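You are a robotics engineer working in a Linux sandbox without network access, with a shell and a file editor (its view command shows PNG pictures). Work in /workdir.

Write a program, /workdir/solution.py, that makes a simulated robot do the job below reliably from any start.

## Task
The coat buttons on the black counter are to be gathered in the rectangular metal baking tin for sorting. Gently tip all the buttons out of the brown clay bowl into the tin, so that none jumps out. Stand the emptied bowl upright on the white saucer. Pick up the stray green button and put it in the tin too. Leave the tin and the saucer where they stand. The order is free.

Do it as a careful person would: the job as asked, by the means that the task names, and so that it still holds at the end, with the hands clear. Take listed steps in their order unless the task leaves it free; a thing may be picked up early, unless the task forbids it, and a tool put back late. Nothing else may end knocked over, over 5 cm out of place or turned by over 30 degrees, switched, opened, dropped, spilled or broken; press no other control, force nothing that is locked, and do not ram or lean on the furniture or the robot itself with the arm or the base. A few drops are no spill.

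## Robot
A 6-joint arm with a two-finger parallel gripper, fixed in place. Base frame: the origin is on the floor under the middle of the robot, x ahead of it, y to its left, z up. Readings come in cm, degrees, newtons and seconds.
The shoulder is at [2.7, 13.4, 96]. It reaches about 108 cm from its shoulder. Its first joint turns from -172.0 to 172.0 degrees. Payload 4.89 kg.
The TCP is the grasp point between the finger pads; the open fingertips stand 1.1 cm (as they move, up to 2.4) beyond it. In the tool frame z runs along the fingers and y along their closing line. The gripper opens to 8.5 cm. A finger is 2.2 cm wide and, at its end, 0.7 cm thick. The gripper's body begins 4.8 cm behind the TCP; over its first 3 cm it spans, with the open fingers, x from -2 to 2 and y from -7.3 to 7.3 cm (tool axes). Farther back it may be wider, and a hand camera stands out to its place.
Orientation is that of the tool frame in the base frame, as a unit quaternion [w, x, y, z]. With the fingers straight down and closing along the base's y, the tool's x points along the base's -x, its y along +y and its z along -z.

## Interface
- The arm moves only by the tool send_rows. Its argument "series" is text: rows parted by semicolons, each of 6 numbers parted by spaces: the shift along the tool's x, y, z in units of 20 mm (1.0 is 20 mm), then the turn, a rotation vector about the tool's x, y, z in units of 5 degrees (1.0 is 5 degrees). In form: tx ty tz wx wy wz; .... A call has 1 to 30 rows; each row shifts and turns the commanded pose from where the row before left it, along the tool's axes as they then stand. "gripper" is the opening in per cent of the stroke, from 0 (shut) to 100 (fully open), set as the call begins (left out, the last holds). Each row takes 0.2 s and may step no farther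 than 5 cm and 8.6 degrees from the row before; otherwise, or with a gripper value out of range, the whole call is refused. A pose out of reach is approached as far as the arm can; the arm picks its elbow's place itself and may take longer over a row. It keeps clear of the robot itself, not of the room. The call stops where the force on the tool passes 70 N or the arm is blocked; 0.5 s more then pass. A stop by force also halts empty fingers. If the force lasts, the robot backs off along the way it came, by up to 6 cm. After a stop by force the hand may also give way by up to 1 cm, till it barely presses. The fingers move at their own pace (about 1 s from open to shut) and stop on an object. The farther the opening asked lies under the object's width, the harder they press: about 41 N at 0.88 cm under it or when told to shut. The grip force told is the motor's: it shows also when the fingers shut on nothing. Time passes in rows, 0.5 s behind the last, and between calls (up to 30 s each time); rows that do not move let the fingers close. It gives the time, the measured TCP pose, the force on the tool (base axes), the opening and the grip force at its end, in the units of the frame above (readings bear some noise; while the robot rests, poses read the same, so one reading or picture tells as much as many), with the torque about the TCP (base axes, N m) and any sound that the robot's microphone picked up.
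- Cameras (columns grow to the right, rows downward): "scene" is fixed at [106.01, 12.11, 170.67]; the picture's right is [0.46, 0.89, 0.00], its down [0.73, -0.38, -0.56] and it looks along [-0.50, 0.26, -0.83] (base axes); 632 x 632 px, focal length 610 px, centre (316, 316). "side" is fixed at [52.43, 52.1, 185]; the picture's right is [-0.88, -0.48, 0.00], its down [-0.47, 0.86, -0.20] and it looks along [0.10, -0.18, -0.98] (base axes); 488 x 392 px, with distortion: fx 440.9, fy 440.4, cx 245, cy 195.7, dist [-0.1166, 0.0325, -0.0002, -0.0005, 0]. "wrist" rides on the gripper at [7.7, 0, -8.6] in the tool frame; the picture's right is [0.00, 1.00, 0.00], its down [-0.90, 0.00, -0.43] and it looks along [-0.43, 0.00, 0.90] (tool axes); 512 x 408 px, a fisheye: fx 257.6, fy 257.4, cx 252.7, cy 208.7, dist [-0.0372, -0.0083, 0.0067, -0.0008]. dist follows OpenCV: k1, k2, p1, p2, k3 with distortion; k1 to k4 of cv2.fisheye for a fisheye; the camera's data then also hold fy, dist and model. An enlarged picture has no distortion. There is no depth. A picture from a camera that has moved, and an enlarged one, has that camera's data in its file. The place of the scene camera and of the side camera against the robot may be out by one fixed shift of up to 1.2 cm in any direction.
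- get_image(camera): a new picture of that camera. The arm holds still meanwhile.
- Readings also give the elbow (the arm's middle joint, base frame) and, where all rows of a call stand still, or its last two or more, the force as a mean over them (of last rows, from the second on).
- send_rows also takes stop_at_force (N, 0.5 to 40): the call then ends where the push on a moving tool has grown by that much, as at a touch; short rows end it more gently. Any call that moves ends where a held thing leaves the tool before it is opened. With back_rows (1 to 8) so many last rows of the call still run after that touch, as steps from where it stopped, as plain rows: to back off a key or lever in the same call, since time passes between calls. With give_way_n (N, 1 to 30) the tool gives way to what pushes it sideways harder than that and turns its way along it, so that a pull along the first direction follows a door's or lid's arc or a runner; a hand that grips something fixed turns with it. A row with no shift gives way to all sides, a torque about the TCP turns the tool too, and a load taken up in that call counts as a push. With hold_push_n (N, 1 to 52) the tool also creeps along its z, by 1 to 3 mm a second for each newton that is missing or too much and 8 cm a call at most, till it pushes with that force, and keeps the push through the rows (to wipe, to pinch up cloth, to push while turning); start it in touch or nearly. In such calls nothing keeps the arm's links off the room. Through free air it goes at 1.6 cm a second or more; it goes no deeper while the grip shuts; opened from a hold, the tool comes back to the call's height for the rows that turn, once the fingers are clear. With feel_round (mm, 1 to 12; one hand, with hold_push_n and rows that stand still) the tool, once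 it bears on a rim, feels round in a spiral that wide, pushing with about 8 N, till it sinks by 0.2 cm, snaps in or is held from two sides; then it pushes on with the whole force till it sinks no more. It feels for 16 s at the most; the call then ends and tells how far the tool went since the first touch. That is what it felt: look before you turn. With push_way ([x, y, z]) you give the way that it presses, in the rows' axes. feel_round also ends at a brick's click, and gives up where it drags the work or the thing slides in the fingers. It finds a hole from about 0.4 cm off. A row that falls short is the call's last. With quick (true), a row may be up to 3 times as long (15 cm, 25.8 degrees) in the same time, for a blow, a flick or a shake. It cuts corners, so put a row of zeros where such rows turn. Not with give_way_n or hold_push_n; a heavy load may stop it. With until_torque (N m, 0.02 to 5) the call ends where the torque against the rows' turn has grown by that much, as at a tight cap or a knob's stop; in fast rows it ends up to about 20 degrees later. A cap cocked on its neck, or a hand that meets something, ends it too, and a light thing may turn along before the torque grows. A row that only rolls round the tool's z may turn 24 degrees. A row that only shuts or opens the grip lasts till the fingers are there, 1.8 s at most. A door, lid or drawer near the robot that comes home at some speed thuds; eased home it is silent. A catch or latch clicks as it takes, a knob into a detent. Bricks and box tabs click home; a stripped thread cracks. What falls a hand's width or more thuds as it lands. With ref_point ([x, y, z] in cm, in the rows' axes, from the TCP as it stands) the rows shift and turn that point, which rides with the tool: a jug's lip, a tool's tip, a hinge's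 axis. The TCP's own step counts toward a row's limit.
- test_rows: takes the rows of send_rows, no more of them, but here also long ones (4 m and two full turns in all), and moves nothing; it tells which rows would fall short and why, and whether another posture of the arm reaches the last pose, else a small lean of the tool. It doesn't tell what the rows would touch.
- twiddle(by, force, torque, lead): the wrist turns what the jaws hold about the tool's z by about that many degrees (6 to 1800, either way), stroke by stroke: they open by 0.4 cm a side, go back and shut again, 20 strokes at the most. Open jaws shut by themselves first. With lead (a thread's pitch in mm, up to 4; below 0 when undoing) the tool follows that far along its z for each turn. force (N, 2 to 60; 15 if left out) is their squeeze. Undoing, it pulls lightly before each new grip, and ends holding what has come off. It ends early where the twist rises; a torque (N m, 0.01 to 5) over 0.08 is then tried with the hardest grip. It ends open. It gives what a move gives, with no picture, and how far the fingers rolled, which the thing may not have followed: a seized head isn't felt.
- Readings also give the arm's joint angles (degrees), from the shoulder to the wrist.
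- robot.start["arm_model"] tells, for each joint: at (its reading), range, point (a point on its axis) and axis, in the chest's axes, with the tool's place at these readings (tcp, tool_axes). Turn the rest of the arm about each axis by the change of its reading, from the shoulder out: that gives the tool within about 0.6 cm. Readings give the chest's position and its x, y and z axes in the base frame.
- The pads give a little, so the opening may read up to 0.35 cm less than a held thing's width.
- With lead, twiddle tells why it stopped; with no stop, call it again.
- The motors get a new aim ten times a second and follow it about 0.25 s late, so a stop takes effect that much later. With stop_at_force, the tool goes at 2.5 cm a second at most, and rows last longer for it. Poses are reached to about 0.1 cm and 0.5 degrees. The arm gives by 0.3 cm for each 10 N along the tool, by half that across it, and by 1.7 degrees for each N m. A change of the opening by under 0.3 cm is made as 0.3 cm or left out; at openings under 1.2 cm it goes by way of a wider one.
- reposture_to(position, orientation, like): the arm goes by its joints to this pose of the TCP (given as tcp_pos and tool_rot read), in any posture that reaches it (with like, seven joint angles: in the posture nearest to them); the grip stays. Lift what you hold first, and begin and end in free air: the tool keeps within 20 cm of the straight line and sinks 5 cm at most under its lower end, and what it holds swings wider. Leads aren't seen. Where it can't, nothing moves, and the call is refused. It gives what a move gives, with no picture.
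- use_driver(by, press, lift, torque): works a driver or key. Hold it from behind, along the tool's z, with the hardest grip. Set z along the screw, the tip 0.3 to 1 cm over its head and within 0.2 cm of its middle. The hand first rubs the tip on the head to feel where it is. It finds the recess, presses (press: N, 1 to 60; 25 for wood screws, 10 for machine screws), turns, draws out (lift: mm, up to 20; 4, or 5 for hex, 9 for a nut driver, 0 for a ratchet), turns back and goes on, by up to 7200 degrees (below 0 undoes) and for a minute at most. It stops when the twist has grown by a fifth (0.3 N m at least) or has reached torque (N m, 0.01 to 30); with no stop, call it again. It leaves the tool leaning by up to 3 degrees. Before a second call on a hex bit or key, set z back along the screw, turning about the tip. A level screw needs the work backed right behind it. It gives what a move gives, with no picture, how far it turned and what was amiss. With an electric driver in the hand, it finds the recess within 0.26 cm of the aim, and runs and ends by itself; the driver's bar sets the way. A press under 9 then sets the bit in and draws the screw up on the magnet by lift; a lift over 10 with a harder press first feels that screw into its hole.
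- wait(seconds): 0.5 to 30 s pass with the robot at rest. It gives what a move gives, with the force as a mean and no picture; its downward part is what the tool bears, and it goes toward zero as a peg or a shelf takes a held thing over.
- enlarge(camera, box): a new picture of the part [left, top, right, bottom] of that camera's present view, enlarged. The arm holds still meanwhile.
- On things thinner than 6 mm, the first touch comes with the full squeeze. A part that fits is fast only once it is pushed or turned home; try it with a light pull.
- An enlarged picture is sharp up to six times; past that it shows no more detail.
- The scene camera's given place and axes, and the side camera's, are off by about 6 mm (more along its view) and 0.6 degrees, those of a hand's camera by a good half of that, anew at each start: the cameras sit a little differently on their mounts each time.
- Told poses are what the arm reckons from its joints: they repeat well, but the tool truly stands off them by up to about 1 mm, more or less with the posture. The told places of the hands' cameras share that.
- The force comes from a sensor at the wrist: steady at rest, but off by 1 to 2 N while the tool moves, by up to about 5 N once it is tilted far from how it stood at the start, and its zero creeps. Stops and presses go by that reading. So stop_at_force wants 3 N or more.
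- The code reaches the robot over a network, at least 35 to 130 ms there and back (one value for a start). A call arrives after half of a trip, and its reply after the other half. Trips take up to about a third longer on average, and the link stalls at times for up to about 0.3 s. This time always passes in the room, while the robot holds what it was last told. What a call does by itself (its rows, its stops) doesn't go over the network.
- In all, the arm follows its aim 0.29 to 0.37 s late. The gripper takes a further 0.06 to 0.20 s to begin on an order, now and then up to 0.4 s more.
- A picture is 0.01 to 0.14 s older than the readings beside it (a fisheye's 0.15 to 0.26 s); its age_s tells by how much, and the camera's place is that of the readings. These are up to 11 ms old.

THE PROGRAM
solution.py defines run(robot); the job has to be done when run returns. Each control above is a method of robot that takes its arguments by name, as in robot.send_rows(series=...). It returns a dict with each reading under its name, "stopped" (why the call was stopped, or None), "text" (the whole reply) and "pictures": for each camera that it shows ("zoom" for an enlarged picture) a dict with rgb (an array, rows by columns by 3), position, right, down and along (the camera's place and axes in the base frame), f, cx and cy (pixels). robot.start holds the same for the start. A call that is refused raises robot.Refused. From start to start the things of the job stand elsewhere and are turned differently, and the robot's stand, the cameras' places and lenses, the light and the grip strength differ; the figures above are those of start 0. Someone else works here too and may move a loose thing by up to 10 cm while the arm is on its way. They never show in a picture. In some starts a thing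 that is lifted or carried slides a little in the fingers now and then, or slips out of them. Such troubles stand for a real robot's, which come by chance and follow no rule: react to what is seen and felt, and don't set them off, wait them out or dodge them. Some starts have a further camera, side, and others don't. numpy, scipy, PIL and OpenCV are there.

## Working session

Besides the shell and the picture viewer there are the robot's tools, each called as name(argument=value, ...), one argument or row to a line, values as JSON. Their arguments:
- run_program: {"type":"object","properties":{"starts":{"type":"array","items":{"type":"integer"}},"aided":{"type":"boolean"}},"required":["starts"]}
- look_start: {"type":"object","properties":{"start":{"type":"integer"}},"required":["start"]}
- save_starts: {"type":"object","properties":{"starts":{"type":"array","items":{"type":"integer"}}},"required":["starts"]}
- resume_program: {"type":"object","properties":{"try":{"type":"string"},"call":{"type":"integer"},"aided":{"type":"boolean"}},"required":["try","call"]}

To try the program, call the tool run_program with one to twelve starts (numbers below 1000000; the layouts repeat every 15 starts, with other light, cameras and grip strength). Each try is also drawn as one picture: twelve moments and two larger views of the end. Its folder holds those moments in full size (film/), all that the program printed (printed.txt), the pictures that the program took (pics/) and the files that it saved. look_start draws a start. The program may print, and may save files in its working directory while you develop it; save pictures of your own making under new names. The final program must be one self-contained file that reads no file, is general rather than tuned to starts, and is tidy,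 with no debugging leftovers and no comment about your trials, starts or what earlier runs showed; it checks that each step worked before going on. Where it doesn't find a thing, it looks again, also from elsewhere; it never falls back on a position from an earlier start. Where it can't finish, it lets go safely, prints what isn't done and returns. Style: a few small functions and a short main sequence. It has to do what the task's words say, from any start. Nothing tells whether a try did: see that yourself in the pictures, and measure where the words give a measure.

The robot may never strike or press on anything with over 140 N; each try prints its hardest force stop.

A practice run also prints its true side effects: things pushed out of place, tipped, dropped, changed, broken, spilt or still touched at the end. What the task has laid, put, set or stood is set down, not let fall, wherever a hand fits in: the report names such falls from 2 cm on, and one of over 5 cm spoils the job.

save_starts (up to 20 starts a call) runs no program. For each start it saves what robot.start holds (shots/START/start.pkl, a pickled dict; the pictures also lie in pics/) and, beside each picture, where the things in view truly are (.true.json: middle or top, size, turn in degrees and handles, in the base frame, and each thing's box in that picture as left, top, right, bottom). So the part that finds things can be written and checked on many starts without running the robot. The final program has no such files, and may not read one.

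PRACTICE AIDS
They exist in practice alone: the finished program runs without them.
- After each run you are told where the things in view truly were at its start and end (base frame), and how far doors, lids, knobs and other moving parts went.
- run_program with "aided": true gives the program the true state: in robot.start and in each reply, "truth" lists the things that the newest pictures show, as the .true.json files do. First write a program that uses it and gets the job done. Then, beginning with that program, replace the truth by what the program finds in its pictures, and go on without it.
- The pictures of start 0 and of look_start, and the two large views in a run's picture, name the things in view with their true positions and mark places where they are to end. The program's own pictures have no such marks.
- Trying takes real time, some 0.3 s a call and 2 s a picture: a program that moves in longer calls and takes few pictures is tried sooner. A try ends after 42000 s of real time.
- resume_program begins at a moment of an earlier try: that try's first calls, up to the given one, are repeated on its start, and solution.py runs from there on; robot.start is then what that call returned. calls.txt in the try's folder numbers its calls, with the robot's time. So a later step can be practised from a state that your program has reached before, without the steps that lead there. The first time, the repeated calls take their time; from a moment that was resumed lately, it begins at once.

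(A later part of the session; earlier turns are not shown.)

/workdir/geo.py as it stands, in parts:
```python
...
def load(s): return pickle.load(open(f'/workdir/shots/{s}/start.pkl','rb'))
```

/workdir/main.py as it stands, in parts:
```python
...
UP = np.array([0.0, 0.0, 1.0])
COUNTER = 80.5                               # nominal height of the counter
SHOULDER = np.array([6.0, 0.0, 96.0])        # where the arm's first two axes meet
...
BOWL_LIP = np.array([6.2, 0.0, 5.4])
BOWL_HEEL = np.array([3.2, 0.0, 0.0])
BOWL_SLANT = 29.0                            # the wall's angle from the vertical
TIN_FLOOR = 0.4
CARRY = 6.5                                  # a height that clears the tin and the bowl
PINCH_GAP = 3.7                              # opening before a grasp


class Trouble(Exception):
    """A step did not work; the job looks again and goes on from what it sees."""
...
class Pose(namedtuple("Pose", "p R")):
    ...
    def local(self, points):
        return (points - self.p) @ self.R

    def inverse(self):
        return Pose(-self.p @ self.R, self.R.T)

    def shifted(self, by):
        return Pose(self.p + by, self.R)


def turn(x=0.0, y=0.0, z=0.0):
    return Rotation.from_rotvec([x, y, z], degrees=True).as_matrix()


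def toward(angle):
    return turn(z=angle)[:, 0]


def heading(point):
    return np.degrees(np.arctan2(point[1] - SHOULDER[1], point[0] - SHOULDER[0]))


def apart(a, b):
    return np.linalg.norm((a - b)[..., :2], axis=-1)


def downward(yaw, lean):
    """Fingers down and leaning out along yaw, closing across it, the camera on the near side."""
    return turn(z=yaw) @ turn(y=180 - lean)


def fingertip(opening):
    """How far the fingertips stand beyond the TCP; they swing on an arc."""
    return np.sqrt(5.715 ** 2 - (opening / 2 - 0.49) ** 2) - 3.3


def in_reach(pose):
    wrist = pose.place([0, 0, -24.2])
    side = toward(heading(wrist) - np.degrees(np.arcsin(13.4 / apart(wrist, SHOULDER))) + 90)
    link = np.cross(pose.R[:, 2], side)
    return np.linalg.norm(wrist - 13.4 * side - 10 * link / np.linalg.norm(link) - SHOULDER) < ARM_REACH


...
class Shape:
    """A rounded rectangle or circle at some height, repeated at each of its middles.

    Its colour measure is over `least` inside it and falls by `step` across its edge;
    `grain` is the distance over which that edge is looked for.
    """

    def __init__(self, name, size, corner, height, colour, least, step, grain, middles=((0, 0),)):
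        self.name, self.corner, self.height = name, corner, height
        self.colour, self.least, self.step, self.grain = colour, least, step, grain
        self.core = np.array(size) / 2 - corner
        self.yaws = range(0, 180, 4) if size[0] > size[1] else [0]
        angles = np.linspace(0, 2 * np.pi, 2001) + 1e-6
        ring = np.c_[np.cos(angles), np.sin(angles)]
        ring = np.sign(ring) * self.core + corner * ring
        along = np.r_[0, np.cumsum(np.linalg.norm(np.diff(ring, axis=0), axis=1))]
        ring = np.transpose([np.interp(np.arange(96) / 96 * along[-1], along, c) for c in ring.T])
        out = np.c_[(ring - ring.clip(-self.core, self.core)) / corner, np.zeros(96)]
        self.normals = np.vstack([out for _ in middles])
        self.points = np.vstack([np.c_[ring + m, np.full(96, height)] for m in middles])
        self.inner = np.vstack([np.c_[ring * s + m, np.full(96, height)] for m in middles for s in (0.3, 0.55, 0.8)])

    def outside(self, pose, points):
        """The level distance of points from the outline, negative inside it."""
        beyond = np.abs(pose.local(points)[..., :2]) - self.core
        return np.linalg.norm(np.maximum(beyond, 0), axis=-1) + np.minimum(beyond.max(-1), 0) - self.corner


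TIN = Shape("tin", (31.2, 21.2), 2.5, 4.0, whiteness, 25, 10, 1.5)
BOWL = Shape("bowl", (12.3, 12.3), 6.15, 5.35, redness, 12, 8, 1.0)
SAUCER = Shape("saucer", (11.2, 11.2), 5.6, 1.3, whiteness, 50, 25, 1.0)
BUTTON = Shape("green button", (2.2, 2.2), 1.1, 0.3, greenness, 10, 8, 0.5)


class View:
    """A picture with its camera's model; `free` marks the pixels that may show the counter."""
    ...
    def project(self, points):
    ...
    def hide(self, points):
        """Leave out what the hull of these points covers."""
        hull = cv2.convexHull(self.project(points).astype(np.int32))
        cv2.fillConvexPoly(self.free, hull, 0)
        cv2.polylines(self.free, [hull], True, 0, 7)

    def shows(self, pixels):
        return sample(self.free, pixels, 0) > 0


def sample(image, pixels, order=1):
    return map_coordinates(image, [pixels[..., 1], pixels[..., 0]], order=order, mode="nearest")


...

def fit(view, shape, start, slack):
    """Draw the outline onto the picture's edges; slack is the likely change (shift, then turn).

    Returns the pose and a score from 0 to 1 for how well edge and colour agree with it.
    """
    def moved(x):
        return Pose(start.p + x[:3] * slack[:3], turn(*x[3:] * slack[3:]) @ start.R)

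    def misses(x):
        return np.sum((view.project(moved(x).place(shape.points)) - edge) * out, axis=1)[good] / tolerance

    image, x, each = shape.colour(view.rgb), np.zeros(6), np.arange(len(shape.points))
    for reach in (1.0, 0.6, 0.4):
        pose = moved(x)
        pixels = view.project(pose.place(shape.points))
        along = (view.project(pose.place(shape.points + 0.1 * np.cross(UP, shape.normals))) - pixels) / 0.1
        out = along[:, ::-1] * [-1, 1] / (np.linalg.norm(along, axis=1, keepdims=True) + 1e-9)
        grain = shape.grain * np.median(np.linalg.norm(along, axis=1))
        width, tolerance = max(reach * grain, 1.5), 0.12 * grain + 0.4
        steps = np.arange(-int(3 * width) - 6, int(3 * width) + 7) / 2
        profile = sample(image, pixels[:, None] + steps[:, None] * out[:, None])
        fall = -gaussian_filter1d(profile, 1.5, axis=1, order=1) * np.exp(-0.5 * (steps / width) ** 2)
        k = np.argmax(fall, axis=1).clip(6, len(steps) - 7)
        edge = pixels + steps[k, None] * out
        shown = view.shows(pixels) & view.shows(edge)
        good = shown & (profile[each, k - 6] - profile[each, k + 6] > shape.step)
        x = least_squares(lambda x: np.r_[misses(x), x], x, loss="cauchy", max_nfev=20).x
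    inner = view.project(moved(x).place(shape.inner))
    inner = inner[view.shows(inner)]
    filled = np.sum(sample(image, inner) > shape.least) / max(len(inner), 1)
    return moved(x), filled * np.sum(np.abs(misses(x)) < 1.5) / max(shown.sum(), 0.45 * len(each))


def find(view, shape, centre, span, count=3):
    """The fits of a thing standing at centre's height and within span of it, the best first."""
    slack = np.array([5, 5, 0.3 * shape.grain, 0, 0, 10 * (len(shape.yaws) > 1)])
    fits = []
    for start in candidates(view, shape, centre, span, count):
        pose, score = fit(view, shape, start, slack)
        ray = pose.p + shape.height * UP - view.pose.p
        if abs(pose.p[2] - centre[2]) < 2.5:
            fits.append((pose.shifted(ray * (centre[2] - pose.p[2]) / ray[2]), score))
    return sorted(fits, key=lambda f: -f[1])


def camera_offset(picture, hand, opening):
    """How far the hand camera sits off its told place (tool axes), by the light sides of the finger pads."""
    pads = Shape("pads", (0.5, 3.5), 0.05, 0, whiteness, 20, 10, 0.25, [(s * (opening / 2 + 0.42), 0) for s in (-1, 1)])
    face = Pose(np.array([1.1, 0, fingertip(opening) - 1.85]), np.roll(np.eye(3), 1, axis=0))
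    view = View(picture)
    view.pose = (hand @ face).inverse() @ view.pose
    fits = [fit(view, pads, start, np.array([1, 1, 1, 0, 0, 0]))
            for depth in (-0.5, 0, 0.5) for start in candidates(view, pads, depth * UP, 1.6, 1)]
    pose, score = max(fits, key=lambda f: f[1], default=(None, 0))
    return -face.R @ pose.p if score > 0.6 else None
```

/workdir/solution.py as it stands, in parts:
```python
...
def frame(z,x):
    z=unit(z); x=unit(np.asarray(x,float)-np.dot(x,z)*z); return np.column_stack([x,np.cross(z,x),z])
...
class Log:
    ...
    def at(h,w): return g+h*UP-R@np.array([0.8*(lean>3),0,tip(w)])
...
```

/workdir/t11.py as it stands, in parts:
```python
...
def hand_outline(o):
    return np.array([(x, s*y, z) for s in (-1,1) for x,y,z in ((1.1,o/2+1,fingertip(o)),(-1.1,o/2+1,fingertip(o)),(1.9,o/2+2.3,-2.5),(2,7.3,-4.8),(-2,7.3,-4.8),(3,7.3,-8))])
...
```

View /tmp/m.png

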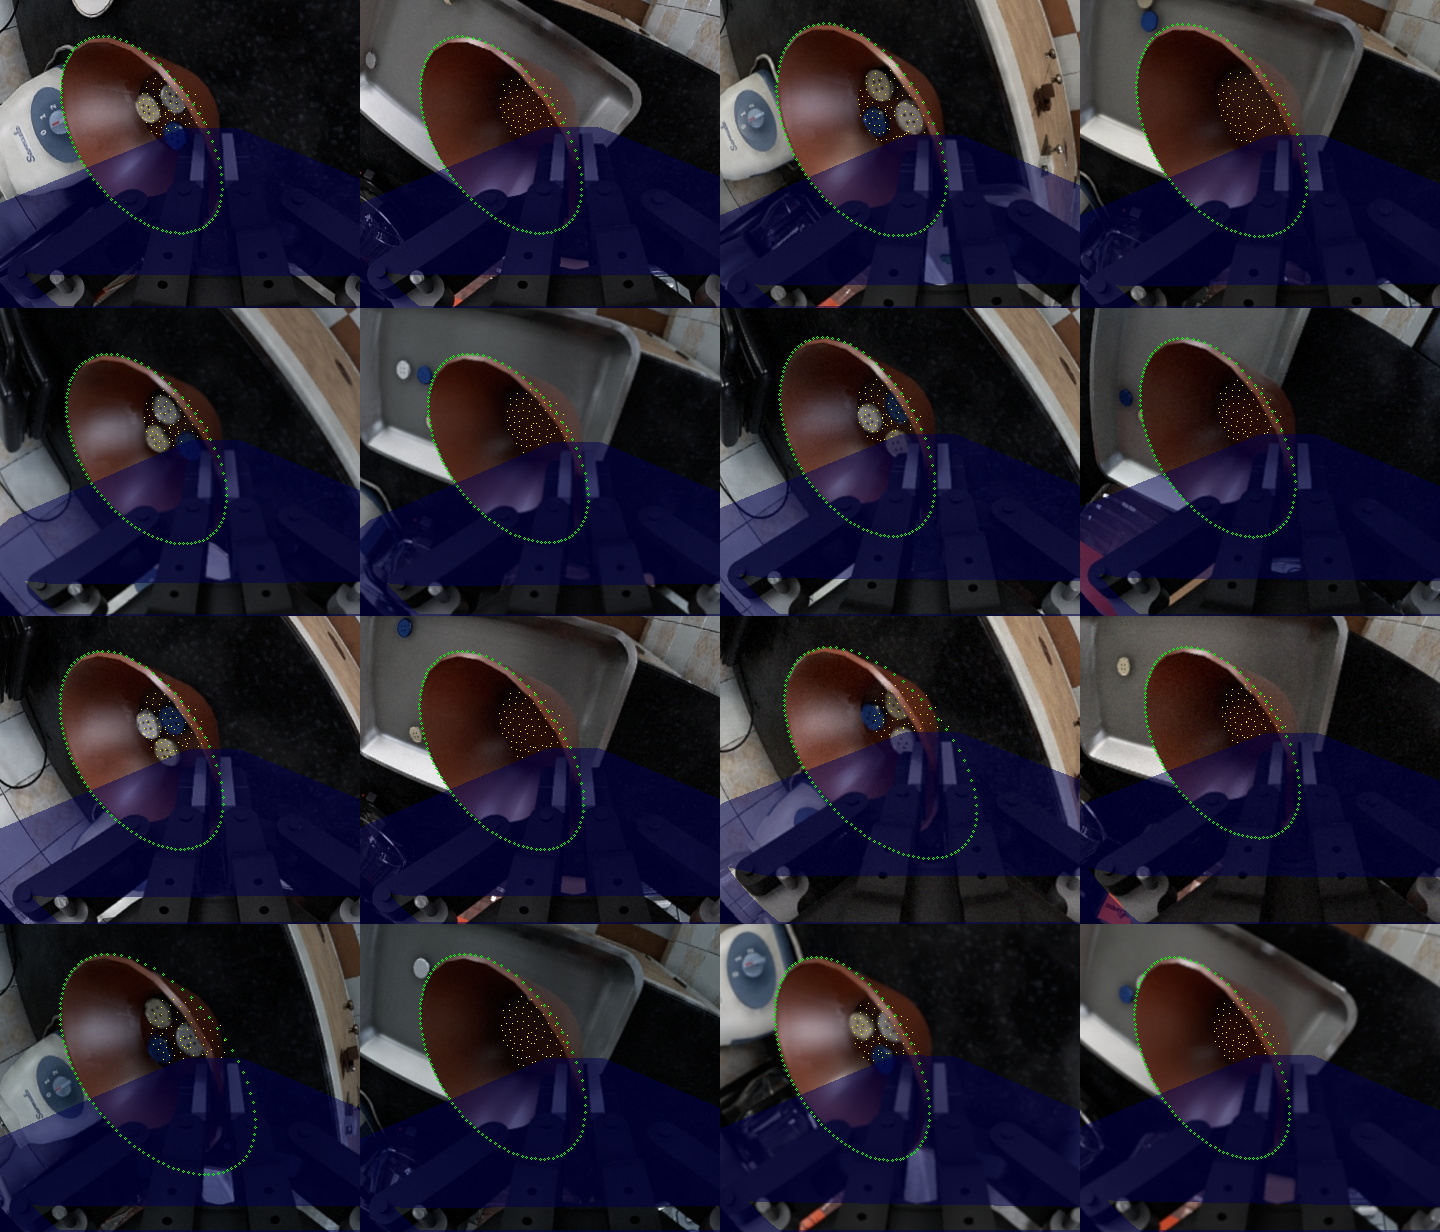

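```bash
cd /workdir && cp main.py main_half.py && python - <<'E'
s=open('main.py').read()
s=s.replace('''PINCH_GAP = 3.7                              # opening before a grasp
''','''PINCH_GAP = 3.7                              # opening before a grasp
SURE = 0.62                                  # the least score of a fit that is believed
''')
s=s.replace('''def toward(angle):''','''def spin(matrix):
    return Rotation.from_matrix(matrix).as_rotvec(degrees=True)


def toward(angle):''')
s=s.replace('''def downward(yaw, lean):
    """Fingers down and leaning out along yaw, closing across it, the camera on the near side."""
    return turn(z=yaw) @ turn(y=180 - lean)
''','''def facing(point, swing=0.0):
    """An upright pose at the point whose x runs outward along the arm, swung by an angle."""
    return Pose(point, turn(z=heading(point) - 8 + swing))
''')
s=s.replace('''def in_reach(pose):''','''def hand_outline(opening):
    """Corners of the fingers and their linkage, in the tool frame."""
    corners = [(1.1, opening / 2 + 1, fingertip(opening)), (1.4, opening / 2 + 1.8, -3), (2, 7, -5.5), (3, 7.3, -9)]
    return np.array([(a * x, b * y, z) for x, y, z in corners for a in (-1, 1) for b in (-1, 1)])


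def in_reach(pose):''')
s=s.replace('''    Its colour measure is over `least` inside it and falls by `step` across its edge;
    `grain` is the distance over which that edge is looked for.
    """

    def __init__(self, name, size, corner, height, colour, least, step, grain, middles=((0, 0),)):''','''    Its colour measure is over `least` inside it and falls by `step` across its edge;
    `grain` is the distance over which that edge is looked for. A wall of the same colour
    under it, at `slant` from the vertical, blurs the edge on the side where it is seen.
    """

    def __init__(self, name, size, corner, height, colour, least, step, grain, middles=((0, 0),), slant=90):''')
s=s.replace('''        self.points = np.vstack([np.c_[ring + m''','''        self.wall = self.normals * np.cos(np.radians(slant)) - UP * np.sin(np.radians(slant))
        self.points = np.vstack([np.c_[ring + m''')
s=s.replace('''5.35, redness, 12, 8, 1.0)
''','''5.35, redness, 12, 8, 1.0, slant=BOWL_SLANT)
''')
s=s.replace('''        shown = view.shows(pixels) & view.shows(edge)
''','''        sharp = np.sum((pose.local(view.pose.p) - shape.points) * shape.wall, axis=1) < 0
        shown = sharp & view.shows(pixels) & view.shows(edge)
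''')
s=s.replace('''def fit(view, shape, start, slack):
    """Draw the outline onto the picture's edges; slack is the likely change (shift, then turn).
''','''def fit(view, shape, start, slack, pivot=None):
    """Draw the outline onto the picture's edges; slack is its likely shift and turn in the pivot's frame.
''')
s=s.replace('''        return Pose(start.p + x[:3] * slack[:3], turn(*x[3:] * slack[3:]) @ start.R)
''','''        return pivot @ Pose(x[:3] * slack[:3], turn(*x[3:] * slack[3:])) @ pivot.inverse() @ start
''')
s=s.replace('''    image, x, each = shape''','''    pivot = pivot or Pose(start.p, np.eye(3))
    image, x, each = shape''')
s=s.replace('''    """The fits of a thing standing at centre's height and within span of it, the best first."""''','''    """The believable fits of a thing standing at centre's height and within span of it, the best first."""''')
s=s.replace("if abs(pose.p[2] - centre[2]) < 2.5:","if score > SURE and abs(pose.p[2] - centre[2]) < 2.5:")
s=s.replace("return -face.R @ pose.p if score > 0.6 else None","return -face.R @ pose.p if score > SURE else None")
s+='''

def agreed(fits):
    """The best of the fits that another view bears out, or None."""
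    def support(f):
        return sum(score for pose, score in fits if apart(pose.p, f[0].p) < 4)

    best = max(fits, key=lambda f: support(f) + f[1], default=None)
    return best[0] if best and support(best) > 2 * SURE else None


def holds_buttons(view, bowl):
    """Whether something that is not clay shows on the part of the bowl's floor that is in view."""
    floor = np.array([(x, y, 0.7) for x in np.arange(-3, 3, 0.2) for y in np.arange(-3, 3, 0.2) if np.hypot(x, y) < 3])
    sight = bowl.local(view.pose.p) - floor
    at_rim = floor + sight * (BOWL.height - 0.7) / sight[:, 2:]
    pixels = view.project(bowl.place(floor[apart(at_rim, 0) < BOWL_LIP[0] - 0.9]))
    pale = sample((view.rgb[..., 1:].max(-1) + 2) / (view.rgb[..., 0] + 5), pixels[view.shows(pixels)])
    return np.sum(pale > 0.75) > 0.05 * len(floor)


# ---------------------------------------------------------------- moving

class Arm:
    """The robot, moved through poses in the base frame."""

    def __init__(self, robot):
        self.robot, self.offsets = robot, []
        self.read(robot.start)

    def read(self, reply):
        self.pose = Pose(np.array(reply["tcp_pos"]), Rotation.from_quat(np.roll(reply["tool_rot"], -1)).as_matrix())
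        self.opening = reply["gripper_width"]
        return reply["stopped"]

    def follow(self, goals, step, swing, **options):
        """Go through the goals by at most step and swing a row; returns why the arm stopped, if it did."""
        path = [self.pose]
        for goal in goals:
            last = path[-1]
            shift, angle = goal.p - last.p, spin(last.R.T @ goal.R)
            count = int(max(np.linalg.norm(shift) / step, np.linalg.norm(angle) / swing)) + 1
            path += [Pose(last.p + t * shift, last.R @ turn(*t * angle)) for t in np.arange(1, count + 1) / count]
        path += 2 * path[-1:]
        for i in range(1, len(path), 30):
            poses = [self.pose] + path[i:i + 30]
            rows = [a.inverse() @ b for a, b in zip(poses, poses[1:])]
            series = ";".join(" ".join(f"{v:.5f}" for v in (*row.p / 2, *spin(row.R) / 5)) for row in rows)
            stopped = self.read(self.robot.send_rows(series=series, **options))
            if stopped:
                return stopped
            if np.linalg.norm(self.pose.p - poses[-1].p) > 1.5:
                return "the arm fell short"
        return None

    def move(self, *goals, step=2.5, swing=5.0, **options):
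        stopped = self.follow(goals, step, swing, **options)
        if stopped:
            raise Trouble(stopped)

    def touch(self, depth):
        """Sink slowly until something bears."""
        stopped = self.follow([self.pose.shifted(-depth * UP)], 0.12, 5.0, stop_at_force=4)
        if "force" not in (stopped or ""):
            raise Trouble(stopped or "felt nothing under the hand")

    def grip(self, opening):
        self.read(self.robot.send_rows(series="0 0 0 0 0 0", gripper=round(100 * opening / 8.5)))

    def view(self, camera="wrist"):
        picture = self.robot.get_image(camera=camera)["pictures"][camera]
        view = View(picture)
        if camera == "wrist":
            offset = camera_offset(picture, self.pose, self.opening) if self.opening > 3 else None
            if offset is not None:
                self.offsets.append(offset)
            view.pose = view.pose.shifted(self.pose.R @ np.median(self.offsets or [np.zeros(3)], axis=0))
            view.hide(self.pose.place(hand_outline(self.opening)))
        return view


def button_grip(lean):
    """The hand on a button, in its frame: leaning outward, with the low corner of the fingertips beside it."""
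    rotation = turn(y=180 - lean)
    return Pose(-rotation @ [0.7, 0, fingertip(2.2)], rotation)


def bowl_grip():
    """The hand on the bowl, in its frame: the fingers along the near wall, one on each side of it."""
    rotation = turn(y=180 - BOWL_SLANT) @ turn(z=-90)
    return Pose([-5.9, 0, 5.4] + 0.7 * rotation[:, 2], rotation)


def tipped(tin, tilt, height, swing=0.0):
    """The bowl tipped with its lip over the tin's middle and its lowest point at a height.

    It pours to the arm's right, which keeps the wrist bent and over the front of the counter.
    """
    yaw = 0.55 * heading(tin.p) - 76
    rotation = turn(z=yaw + swing) @ turn(y=tilt)
    lip, heel = rotation @ BOWL_LIP, rotation @ BOWL_HEEL
    upstream = 3 * (toward(yaw) @ tin.R[:, 0]) ** 2 * toward(yaw)
    return Pose(tin.p - upstream - lip + (height + max(lip[2] - heel[2], 0)) * UP, rotation)


# ---------------------------------------------------------------- the job

class Job:
    """Where the things were last seen, what the hand holds, and the steps of the work."""

    def __init__(self, robot):
        self.arm = Arm(robot)
        self.at, self.held, self.grasp, self.emptied = {}, None, None, False
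        self.fixed_cameras = [name for name in robot.start["pictures"] if name != "wrist"]
        scene = View(robot.start["pictures"]["scene"])
        self.middle = scene.pose.p + scene.pose.R[:, 2] * (COUNTER - scene.pose.p[2]) / scene.pose.R[2, 2]
        glimpses = [fit[0].p for shape in THINGS for fit in find(scene, shape, self.middle, 55)[:1]]
        self.aim = np.median([heading(point) for point in glimpses + [self.middle]])

    def outline(self):
        """Points round the hand and what it holds, in the tool frame."""
        points = hand_outline(self.arm.opening)
        return np.vstack([points, self.grasp.inverse().place(BOWL_BODY)]) if self.held is BOWL else points

    def travel(self, goal):
        """Rise clear of the things on the counter, then go straight to the goal."""
        rise = COUNTER + CARRY - self.arm.pose.place(self.outline())[:, 2].min()
        if rise > 1:
            self.arm.move(self.arm.pose.shifted(rise * UP), step=1.0)
        self.arm.move(goal, step=2.0 if self.held else 3.0)

    def views(self):
        """Views of the counter from one place after another."""
        for source in (-10, 15, *self.fixed_cameras, -30, 35):
            if isinstance(source, str):
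                yield self.arm.view(source)
            else:
                station = facing(SHOULDER + 55 * toward(self.aim + source) + 18 * UP)
                self.travel(station @ Pose(np.zeros(3), turn(y=168)))
                yield self.arm.view()

    def survey(self, *shapes):
        """Look until two views agree on each thing; one that stays hidden keeps the place it was last seen at."""
        fits = {shape: [] for shape in shapes}
        for view in self.views():
            for shape in list(fits):
                centre, span = (self.at[shape].p, 25) if shape in self.at else (self.middle, 55)
                fits[shape] += find(view, shape, centre, span)
                pose = agreed(fits[shape])
                if pose:
                    self.at[shape] = pose
                    del fits[shape]
            if not fits:
                return

    def place_of(self, shape):
        if shape not in self.at:
            raise Trouble(f"the {shape.name} is not found")
        return self.at[shape]

    def look(self):
        """A view from the hand; a held bowl is followed as it slides between the pads, and then left out."""
        view = self.arm.view()
        if self.held is BOWL:
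            slack = np.array([0.5, 0.05, 0.7, 2, 4, 2])
            bowl, score = fit(view, BOWL, self.arm.pose @ self.grasp.inverse(), slack, self.arm.pose)
            if score > 0.4:
                self.grasp = bowl.inverse() @ self.arm.pose
            self.full = holds_buttons(view, self.arm.pose @ self.grasp.inverse())
            view.hide(self.arm.pose.place(self.grasp.inverse().place(BOWL_BODY)))
        return view

    def approach(self, shape, stations):
        """Go through the hand poses that stations(pose) gives, looking from each; start over if the thing has moved."""
        for _ in range(5):
            expected = self.place_of(shape)
            for station in stations(expected):
                self.travel(station)
                fits = find(self.look(), shape, expected.p, 14)
                if not fits:
                    raise Trouble(f"the {shape.name} is not where it was")
                self.at[shape] = fits[0][0]
                if apart(self.at[shape].p, expected.p) > 1.5:
                    break
            else:
                return self.at[shape]
        raise Trouble(f"the {shape.name} does not stay put")

    def best_grip(self, shape, pose, grips):
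        """The first way to grip the thing that is in reach and leaves room beside the other things."""
        def room(way):
            hand = way[0] @ way[1]
            if not (in_reach(hand) and in_reach(hand.shifted(9 * UP))):
                return -1
            points = hand.place(np.vstack([hand_outline(PINCH_GAP), CAMERA_BODY]))
            gaps = [np.maximum(np.abs(other.outside(place, points)), points[:, 2] - place.p[2] - other.height).min()
                    for other, place in self.at.items() if other not in (shape, BUTTON)]
            return min(gaps + [2.0])

        ways = [(facing(pose.p, swing), grip) for swing in (0, 20, -20, 40, -40, 65, -65) for grip in grips]
        way = max(ways, key=room)
        if room(way) < 0:
            raise Trouble(f"the {shape.name} is out of reach")
        return way

    def shut(self, shape, pose, widths):
        self.arm.grip(0)
        if not widths[0] < self.arm.opening < widths[1]:
            raise Trouble(f"the fingers missed the {shape.name}")
        self.held, self.grasp, self.at[shape] = shape, pose.inverse() @ self.arm.pose, pose

    def set_down(self, place):
        """Lower what is held onto the place until it bears, let go and draw the fingers off it."""
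        self.arm.move(place.shifted(1.3 * UP) @ self.grasp, step=0.5, stop_at_force=5)
        self.arm.touch(3.0)
        self.arm.grip(PINCH_GAP)
        self.at[self.held], self.held = place, None
        self.arm.move(self.arm.pose.shifted(-5 * self.arm.pose.R[:, 2]), step=1.0)

    def pick_button(self):
        def way(button):
            return self.best_grip(BUTTON, button, [button_grip(lean) for lean in range(8, 29, 4)])

        def stations(button):
            pose, grip = way(button)
            return [pose.shifted((CARRY + 1) * UP) @ grip]

        self.arm.grip(PINCH_GAP)
        pose, grip = way(self.approach(BUTTON, stations))
        self.arm.move(pose.shifted(1.2 * UP) @ grip, step=0.5, stop_at_force=5)
        self.arm.touch(2.5)
        self.arm.move(self.arm.pose.shifted((fingertip(2.2) - fingertip(PINCH_GAP) + 0.03) * UP))
        self.shut(BUTTON, pose, (1.7, 2.6))

    def pick_bowl(self):
        def stations(bowl):
            pose, grip = self.best_grip(BOWL, bowl, [bowl_grip()])
            hand = pose @ grip
            return [hand.shifted(13 * UP), hand.shifted(-6 * hand.R[:, 2])]

        self.arm.grip(PINCH_GAP)
        pose, grip = self.best_grip(BOWL, self.approach(BOWL, stations), [bowl_grip()])
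        hand = pose @ grip
        self.arm.move(hand.shifted(-4.5 * hand.R[:, 2]), hand, step=0.5, stop_at_force=5)
        self.shut(BOWL, hand @ grip.inverse(), (0.15, 1.2))

    def in_tin(self):
        return TIN.outside(self.place_of(TIN), self.place_of(BUTTON).p) < -1

    def gather_button(self):
        self.survey(*THINGS)
        if self.in_tin():
            return
        self.pick_button()
        origin = self.at[BUTTON]

        def spot(tin):
            point = tin.place([6 * np.sign(tin.local(origin.p)[0]), 0, TIN_FLOOR])
            return Pose(point, turn(z=heading(point) - heading(origin.p)) @ origin.R)

        place = spot(self.approach(TIN, lambda tin: [spot(tin).shifted((CARRY + 1) * UP) @ self.grasp]))
        self.set_down(place)
        fits = find(self.look(), BUTTON, place.p, 8)
        if not fits or TIN.outside(self.at[TIN], fits[0][0].p) > -1:
            raise Trouble("the green button is not seen in the tin")

    def pour(self):
        for last in (108, 120):
            tin = self.approach(TIN, lambda tin: [tipped(tin, 25, CARRY, 20) @ self.grasp])
            low = TIN_FLOOR + 1.0
            down = [tipped(tin, tilt, height) for tilt, height in ((40, 5.2), (50, 3), (60, low))]
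            self.arm.move(*[pose @ self.grasp for pose in down], step=0.5, swing=3, stop_at_force=10)
            over = [tipped(tin, tilt, low) for tilt in range(64, last + 1, 4)]
            self.arm.move(*[pose @ self.grasp for pose in over + 8 * over[-1:]], swing=1.5, stop_at_force=10)
            back = [tipped(tin, tilt, CARRY) for tilt in range(last, 45, -15)] + [tipped(tin, 25, CARRY, 20)]
            self.arm.move(*[pose @ self.grasp for pose in back], step=1.5)
            self.look()
            if not self.full:
                self.emptied = True
                return
        raise Trouble("buttons stay in the bowl")

    def stand_bowl(self):
        def stations(saucer):
            above = facing(saucer.p + CARRY * UP)
            return [above.shifted(6 * above.R[:, 1]) @ self.grasp, above @ self.grasp]

        saucer = self.approach(SAUCER, stations)
        place = facing(saucer.p + SAUCER_FLOOR * UP)
        self.set_down(place)
        self.travel((place @ bowl_grip()).shifted(13 * UP))
        fits = find(self.look(), BOWL, place.p, 8)
        if not fits or apart(fits[0][0].p, saucer.p) > 1.3:
            raise Trouble("the bowl is not in the middle of the saucer")

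    def empty_bowl(self):
        self.survey(TIN, BOWL, SAUCER)
        self.place_of(TIN)
        self.place_of(SAUCER)
        self.pick_bowl()
        if not self.emptied:
            self.pour()
        self.stand_bowl()

    def let_go(self):
        """Put what is still held back where it was taken from, and open the hand."""
        if self.held and self.arm.opening > 0.15:
            self.travel(self.at[self.held].shifted(CARRY * UP) @ self.grasp)
            self.set_down(self.at[self.held])
        self.at.pop(self.held, None)
        self.held = None
        self.arm.grip(PINCH_GAP)
        self.arm.move(self.arm.pose.shifted(-5 * self.arm.pose.R[:, 2]), step=1.0)


def run(robot):
    job = Job(robot)
    steps = [(job.gather_button, "the green button is not in the tin"),
             (job.empty_bowl, "the bowl does not stand emptied on the saucer")]
    for step, undone in steps:
        for _ in range(4):
            try:
                step()
                break
            except (Trouble, robot.Refused) as trouble:
                print("Trouble:", trouble)
                job.let_go()
        else:
            print("Not done:", undone)
    next(job.views())
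'''
s=s.replace('''TIN_FLOOR = 0.4
''','''BOWL_BODY = np.array([(r * np.cos(a), r * np.sin(a), z) for r, z in ((3.3, 0), (5, 2.5), (6.3, 5.4))
                      for a in np.radians(range(0, 360, 15))])
CAMERA_BODY = np.array([(x, y, z) for x, z in ((6, -7.5), (9.5, -6.5)) for y in (-2.5, 2.5)])
TIN_FLOOR = 0.4
SAUCER_FLOOR = 0.5
''')
s=s.replace('''greenness, 10, 8, 0.5)
''','''greenness, 10, 8, 0.5)
THINGS = (TIN, BOWL, SAUCER, BUTTON)
''')
open('main.py','w').write(s)
E
cat > dev.py <<'E'


import pickle, traceback, time
class Log:
    def __init__(s,r): s.r=r; s.start=r.start; s.Refused=r.Refused; s.log=[('start',{},r.start)]
    def __getattr__(s,n):
        def f(**k):
            rep=getattr(s.r,n)(**k); s.log.append((n,k,rep)); return rep
        return f
_run=run
def run(robot):
    global find, fit, holds_buttons
    robot=Log(robot); notes=[]
    _find,_fit,_hb=find,fit,holds_buttons
    def find(view,shape,centre,span,count=3):
        r=_find(view,shape,centre,span,count); notes.append((len(robot.log)-1,'find',shape.name,span,[(p.p,p.R,s) for p,s in r])); return r
    def fit(view,shape,start,slack,pivot=None):
        r=_fit(view,shape,start,slack,pivot)
        if pivot is not None: notes.append((len(robot.log)-1,'held',shape.name,0,[(r[0].p,r[0].R,r[1])]))
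        return r
    t=time.process_time()
    try: _run(robot)
    except Exception: traceback.print_exc()
    print('calls',len(robot.log),'cpu %.0f'%(time.process_time()-t))
    pickle.dump((robot.log,notes),open('log.pkl','wb'))
E
cat main.py dev.py > solution.py && python -c "import solution" && wc -l main.py
```

```text
595 main.py
```

run_program(
  starts=[40,41,42],
  aided=true,
)

```text
start 40: the program ran to its end; ended at 124 s after 52 calls; force stops 0; side effects: none; picture: runs/006_start40/film.png
truly, at the start (base frame, cm): clay bowl middle [73.7, 22.1, 83.2], turned 128.0 degrees; baking tin middle [42.4, 65.5, 82.5], turned -43.0 degrees; coat button middle [74.2, 20.6, 81.1], turned 128.0 degrees; coat button middle [72.4, 22.9, 81.1], turned 128.0 degrees; coat button middle [75.2, 23.3, 81.1], turned 128.0 degrees; saucer middle [70.1, 47.0, 81.2], turned -111.0 degrees; coat button middle [65.3, 35.0, 80.7], turned 111.0 degrees
truly, at the end (base frame, cm): clay bowl middle [70.1, 46.9, 83.8], turned 153.0 degrees; baking tin middle [42.4, 65.5, 82.5], turned -43.0 degrees; coat button middle [37.2, 59.9, 82.0], turned 65.0 degrees; coat button middle [45.6, 62.9, 81.3], turned -49.0 degrees; coat button middle [41.0, 66.8, 81.1], turned 47.0 degrees; saucer middle [70.1, 46.9, 81.2], turned -110.0 degrees; coat button middle [46.9, 61.5, 81.1], turned 137.0 degrees
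truly, parts that move: blender dial turns from 0 (shut) to 100 (open) degrees: 0 at the start, 0 to 0 on the way, 0 at the end; coffee maker switch turns from -12 (shut) to 12 (open) degrees: -12 at the start, -12 to -12 on the way, -12 at the end; corner cupboard door bolt slides from 0 (shut) to 30 (open) mm: 0 at the start, 0 to 0 on the way, 0 at the end; corner cupboard latch turns from 0 (shut) to 90 (open) degrees: -0 at the start, -0 to -0 on the way, -0 at the end; blender rotor turns from 0 (shut) to 360 (open) degrees: 0 at the start, 0 to 0 on the way, 0 at the end; coffee maker lid turns from 0 (shut) to 93 (open) degrees: -0 at the start, -0 to -0 on the way, -0 at the end; rice cooker key slides from 0 (shut) to 12 (open) mm: -0 at the start, -0 to -0 on the way, -0 at the end; rice cooker lid turns from 0 (shut) to 84 (open) degrees: -0 at the start, -0 to -0 on the way, -0 at the end
calls 53 cpu 5

start 41: the program ran to its end; ended at 118 s after 52 calls; force stops 0; side effects: none; picture: runs/006_start41/film.png
truly, at the start (base frame, cm): clay bowl middle [63.4, 43.4, 83.2], turned 45.0 degrees; baking tin middle [44.6, 57.9, 82.5], turned 144.0 degrees; coat button middle [61.9, 42.7, 81.1], turned 45.0 degrees; coat button middle [64.1, 44.8, 81.1], turned 45.0 degrees; coat button middle [64.7, 42.0, 81.1], turned 45.0 degrees; saucer middle [80.6, 40.9, 81.2], turned -131.0 degrees; coat button middle [76.1, 25.2, 80.7], turned 101.0 degrees
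truly, at the end (base frame, cm): clay bowl middle [80.6, 40.8, 83.8], turned 38.0 degrees; baking tin middle [44.6, 57.9, 82.5], turned 144.0 degrees; coat button middle [55.4, 53.9, 81.1], turned 50.0 degrees; coat button middle [45.5, 59.7, 81.1], turned 105.0 degrees; coat button middle [43.7, 56.5, 81.1], turned 111.0 degrees; saucer middle [80.6, 40.9, 81.2], turned -131.0 degrees; coat button middle [51.1, 56.6, 81.1], turned 126.0 degrees
truly, parts that move: blender dial turns from 0 (shut) to 100 (open) degrees: 0 at the start, 0 to 0 on the way, 0 at the end; blender rotor turns from 0 (shut) to 360 (open) degrees: 0 at the start, 0 to 0 on the way, 0 at the end; corner cupboard latch turns from 0 (shut) to 90 (open) degrees: -0 at the start, -0 to -0 on the way, -0 at the end; coffee maker switch turns from -12 (shut) to 12 (open) degrees: -12 at the start, -12 to -12 on the way, -12 at the end; coffee maker lid turns from 0 (shut) to 93 (open) degrees: -0 at the start, -0 to -0 on the way, -0 at the end; corner cupboard door bolt slides from 0 (shut) to 30 (open) mm: 0 at the start, 0 to 0 on the way, 0 at the end
calls 53 cpu 5

start 42: the program ran to its end; ended at 119 s after 54 calls; force stops 0; side effects: none; picture: runs/006_start42/film.png
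truly, at the start (base frame, cm): clay bowl middle [62.1, 32.6, 83.2], turned 46.0 degrees; baking tin middle [47.4, 51.6, 82.5], turned -45.0 degrees; coat button middle [60.7, 31.8, 81.1], turned 46.0 degrees; coat button middle [62.7, 34.0, 81.1], turned 46.0 degrees; coat button middle [63.5, 31.2, 81.1], turned 46.0 degrees; saucer middle [77.7, 43.8, 81.2], turned 149.0 degrees; coat button middle [77.0, 32.1, 80.7], turned -8.0 degrees
truly, at the end (base frame, cm): clay bowl middle [77.7, 43.7, 83.8], turned 42.0 degrees; baking tin middle [47.4, 51.6, 82.5], turned -45.0 degrees; coat button middle [49.1, 46.5, 81.1], turned -88.0 degrees; coat button middle [46.0, 51.5, 81.1], turned -179.0 degrees; coat button middle [50.0, 40.0, 81.1], turned -66.0 degrees; saucer middle [77.6, 43.7, 81.2], turned 149.0 degrees; coat button middle [53.5, 49.0, 81.1], turned -2.0 degrees
truly, parts that move: blender dial turns from 0 (shut) to 100 (open) degrees: 0 at the start, 0 to 0 on the way, 0 at the end; blender rotor turns from 0 (shut) to 360 (open) degrees: 0 at the start, 0 to 0 on the way, 0 at the end; coffee maker switch turns from -12 (shut) to 12 (open) degrees: -12 at the start, -12 to -12 on the way, -12 at the end; corner cupboard latch turns from 0 (shut) to 90 (open) degrees: -0 at the start, -0 to -0 on the way, -0 at the end; corner cupboard door bolt slides from 0 (shut) to 30 (open) mm: 0 at the start, 0 to 0 on the way, 0 at the end; coffee maker lid turns from 0 (shut) to 93 (open) degrees: -0 at the start, -0 to -0 on the way, -0 at the end
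calls 55 cpu 6
```

View /workdir/runs/006_start40/film.png

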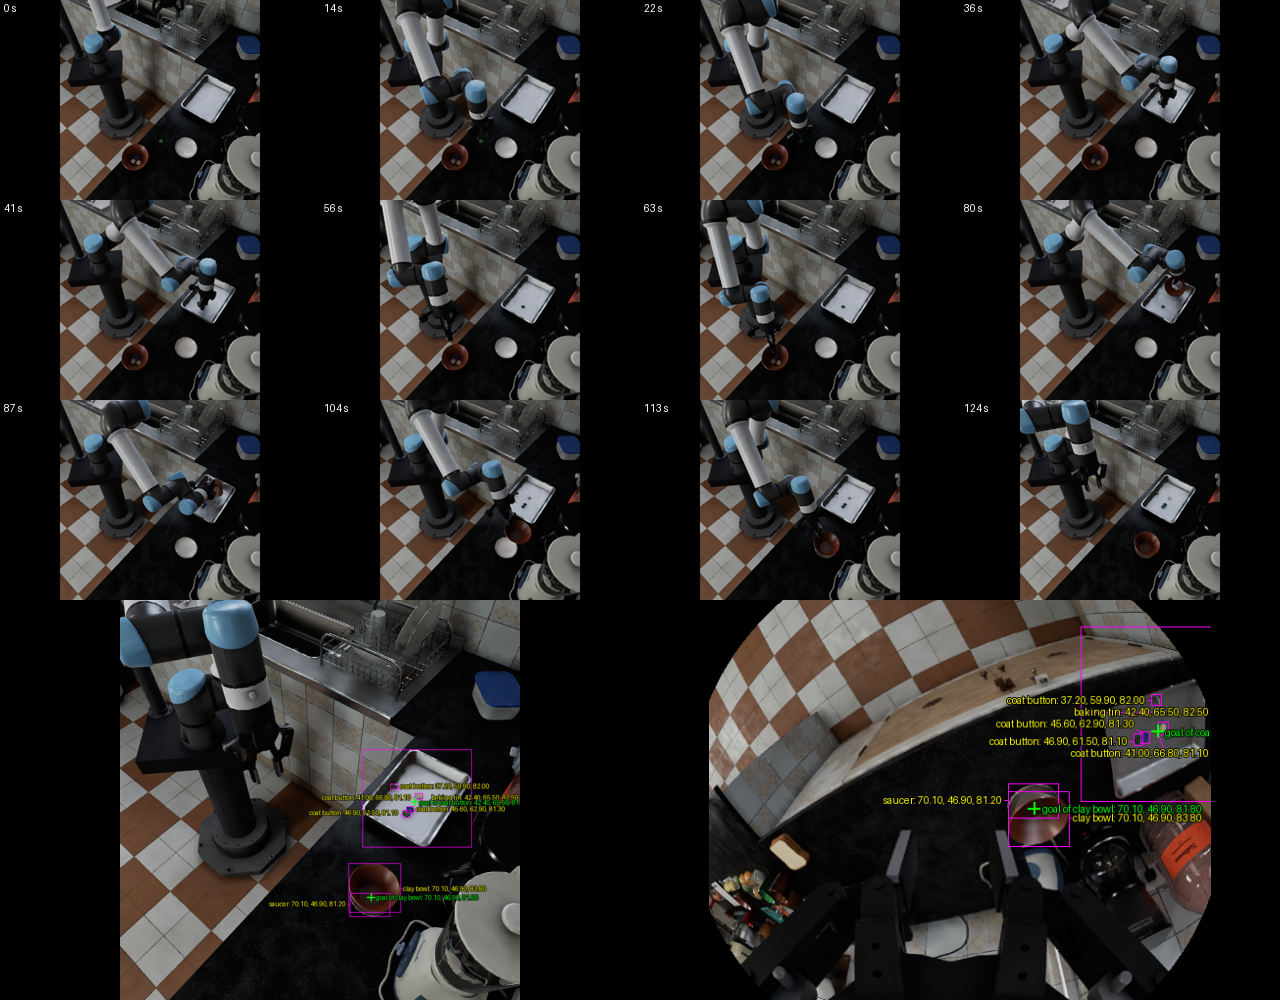

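```bash
cd /workdir && cat > ana2.py <<'E'
import pickle,glob,sys,numpy as np
from main import *
NM={'tin':'baking tin','bowl':'clay bowl','saucer':'saucer','green button':'coat button'}
H=lambda r:Pose(np.array(r['tcp_pos']),Rotation.from_quat(np.roll(r['tool_rot'],-1)).as_matrix())
def one(f,verbose):
    L,N=pickle.load(open(f,'rb')); line=f[5:-8]+':'; ev=[]
    for i,kind,name,span,fits in N:
        T=[np.array(t['centre']) for t in L[i][2].get('truth',[]) if t['name']==NM[name]]
        if not fits: line+=' [%d %s NONE]'%(i,name[:2]); continue
        p,R,s=fits[0]
        if kind=='held': p=p+R@[0,0,2.7]
        e=min([apart(p,c) if kind=='find' else np.linalg.norm(p-c) for c in T],default=-1)
        if verbose or e>(.5 if span<20 else 1.5 if i else 5) or (s<.72 and i) or (len(fits)>1 and i): line+=' [%d %s%s e%.1f s%.2f%s]'%(i,name[:2],'H'*(kind=='held'),e,s,'/%.2f'%fits[1][2] if len(fits)>1 else '')
    last={};hand=None;fm=0;j5=180;el=180;prev=None
    for i,(n,k,r) in enumerate(L):
        if 'tcp_pos' in r:
            hand=H(r); held=r['finger_force']>5 and r['gripper_width']>.15; w=r['gripper_width']; fm=max(fm,np.linalg.norm(r['wrist_force']))
            j5=min(j5,abs(r['joint angles'][5]),180-abs(r['joint angles'][5])); el=min(el,r['joint angles'][3])
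            if r['stopped'] and not(k.get('stop_at_force')==4): ev.append('%d STOP %s'%(i,r['stopped'][:90]))
        for t in r.get('truth',[]):
            c=np.array(t['centre']); nm=t['name']
            if nm=='coat button': continue
            if nm=='clay bowl' and held and w<1.2:
                q=hand.local(c)
                if prev is not None and np.linalg.norm(q-prev)>.35: ev.append('%d slide %s'%(i,(q-prev).round(1))); prev=q
                if prev is None: prev=q
            elif nm in last and np.linalg.norm(c-last[nm])>.6: ev.append('%d %s moved %s hand %.0f off'%(i,nm,(c-last[nm]).round(1),np.linalg.norm(hand.p-c)))
            last[nm]=c
    print(line,'| F%.0f j5 %.0f el %.0f'%(fm,j5,el),'; '.join(ev))
if __name__=='__main__':
    for f in sorted(glob.glob('runs/'+sys.argv[1]+'*/log.pkl')): one(f,len(sys.argv)>2)
E
python ana2.py 006 v
```

```text
006_start40: [0 ti e1.6 s0.92] [0 bo e1.1 s0.69] [0 sa e1.1 s1.00] [0 gr e1.4 s1.00] [2 ti e0.2 s1.00] [2 bo e0.3 s0.91] [2 sa e0.3 s1.00/0.78] [2 gr e0.1 s1.00] [4 ti e0.1 s1.00/0.77] [4 bo e0.3 s0.92] [4 sa e0.4 s1.00] [4 gr e0.2 s1.00] [7 gr e0.1 s1.00] [14 ti e0.1 s0.98] [19 gr e0.1 s1.00] [21 ti e0.2 s0.99] [21 bo e0.3 s0.91] [21 sa e0.3 s1.00] [23 ti e0.1 s1.00/0.75] [23 bo e0.2 s0.92] [23 sa e0.3 s1.00] [26 bo e0.1 s0.84] [28 bo e0.2 s0.91] [34 boH e0.2 s0.79] [34 ti e0.1 s0.99] [39 boH e0.2 s0.85] [42 boH e0.3 s0.91] [42 sa e0.1 s1.00] [44 boH e0.3 s0.93] [44 sa e0.1 s1.00] [50 bo e0.0 s1.00] | F4 j5 18 el 66 36 slide [0.2 0.  1.5]; 41 slide [0.1 0.  0.4]
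006_start41: [0 ti e1.2 s0.85] [0 bo e1.3 s0.89] [0 sa e1.5 s1.00/0.65] [0 gr e1.6 s1.00] [2 ti e0.0 s1.00] [2 bo e0.2 s0.84] [2 sa e0.5 s1.00] [2 gr e0.2 s1.00] [4 ti e0.1 s0.94/0.65] [4 bo e0.4 s0.82] [4 sa e0.6 s1.00] [4 gr e0.4 s1.00] [7 gr e0.1 s1.00] [14 ti e2.3 s0.73] [16 ti e2.7 s0.71] [21 gr e0.1 s1.00] [23 ti e0.1 s0.99] [23 bo e0.3 s0.83] [23 sa e0.5 s1.00] [25 ti e0.1 s0.92] [25 bo e0.5 s0.85] [25 sa e0.6 s1.00] [28 bo e0.1 s0.87] [30 bo e0.3 s0.88/0.88] [35 boH e0.2 s0.80] [35 ti e0.2 s0.90] [40 boH e0.2 s0.89] [42 boH e0.2 s0.87] [42 sa e0.1 s1.00] [44 boH e0.3 s0.88] [44 sa e0.1 s1.00] [50 bo e0.1 s1.00] | F5 j5 22 el 77 6 slice of bread moved [ 0.   0.  -1.3] hand 42 off; 7 slice of bread moved [0.  0.  1.3] hand 42 off; 7 slice of bread moved [ 0.   0.  -1.3] hand 42 off; 8 slice of bread moved [0.  0.  1.3] hand 41 off; 8 slice of bread moved [ 0.   0.  -1.3] hand 41 off; 9 slice of bread moved [0.  0.  1.3] hand 41 off; 9 slice of bread moved [ 0.   0.  -1.3] hand 41 off; 10 slice of bread moved [0.  0.  1.3] hand 41 off; 10 slice of bread moved [ 0.   0.  -1.3] hand 41 off; 11 slice of bread moved [0.  0.  1.3] hand 41 off; 11 slice of bread moved [ 0.   0.  -1.3] hand 41 off; 12 slice of bread moved [0.  0.  1.3] hand 42 off; 12 slice of bread moved [ 0.   0.  -1.3] hand 42 off; 39 slide [ 0.1 -0.   1.2]; 41 slide [0.1 0.1 0.6]
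006_start42: [0 ti e0.9 s0.94] [0 bo e40.6 s0.64] [0 sa e1.0 s0.90] [0 gr e0.8 s1.00] [2 ti e75.5 s0.68] [2 bo e0.4 s0.86] [2 sa e0.6 s1.00] [2 gr e0.3 s1.00] [4 ti e0.7 s0.96] [4 bo e0.1 s0.81] [4 sa e0.4 s1.00] [4 gr e0.2 s1.00] [5 ti e0.9 s0.94] [8 gr e0.1 s1.00] [15 ti e1.9 s0.78] [17 ti e2.4 s0.71] [22 gr e0.2 s1.00] [24 ti NONE] [24 bo e0.5 s0.84] [24 sa e0.6 s1.00] [26 ti e0.7 s0.96] [26 bo e0.2 s0.83] [26 sa e0.4 s1.00] [27 ti e0.9 s0.94] [30 bo e0.2 s0.90] [32 bo e0.2 s0.89/0.89] [37 boH e0.2 s0.87] [37 ti e0.2 s0.83] [42 boH e0.1 s0.99] [44 boH e0.2 s0.97] [44 sa e0.0 s1.00] [46 boH e0.2 s0.99] [46 sa e0.1 s1.00] [52 bo e0.1 s1.00] | F4 j5 26 el 73 41 slide [0.  0.1 0.5]
```

```bash
cd /workdir && cat > show.py <<'E'
import pickle,glob,sys,numpy as np
from main import *
SH={s.name:s for s in THINGS}
def draw(run,i):
    L,N=pickle.load(open(glob.glob(f'runs/{run}/log.pkl')[0],'rb'))
    pics=L[i][2]['pictures']; pic=pics['scene'] if i==0 else list(pics.values())[0]
    im=(255*(pic['rgb'][...,::-1]/255.)**.8).astype(np.uint8).copy(); v=View(pic)
    for j,kind,name,span,fits in N:
        if j==i:
            for k,(p,R,s) in enumerate(fits):
                px=v.project(Pose(p,R).place(SH[name].points))
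                for q in px[::2]: cv2.circle(im,tuple(map(int,q)),1,(0,255,0) if k==0 else (0,0,255))
                cv2.putText(im,'%.2f'%s,tuple(map(int,px[0])),0,.4,(0,255,255),1)
    cv2.putText(im,f'{run} {i}',(3,14),0,.5,(0,255,255),1)
    out=np.zeros((408,512,3),np.uint8); s=min(408/im.shape[0],512/im.shape[1]); im=cv2.resize(im,None,fx=s,fy=s); out[:im.shape[0],:im.shape[1]]=im[:408,:512]
    return out
ims=[draw(a.split(':')[0],int(i)) for a in sys.argv[1:] for i in a.split(':')[1].split(',')]
c=min(3,len(ims))
while len(ims)%c: ims.append(ims[0]*0)
cv2.imwrite('/tmp/m.png',np.vstack([np.hstack(ims[i:i+c]) for i in range(0,len(ims),c)]))
E
python show.py 006_start41:14,16,35 006_start42:2,15,37
python - <<'E'
s=open('/workdir/ana2.py').read()
s=s.replace("if nm=='coat button': continue","if nm in('coat button','slice of bread'): continue").replace("                q=hand.local(c)\n","                last[nm]=c\n                if n!='get_image': continue\n                q=hand.local(c)\n")
s=s.replace("elif nm in last and","elif nm in last and not (nm=='clay bowl' and prev is not None and np.linalg.norm(hand.p-c)<12) and")
open('/workdir/ana2.py','w').write(s)
E
```

```text
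(no output)
```

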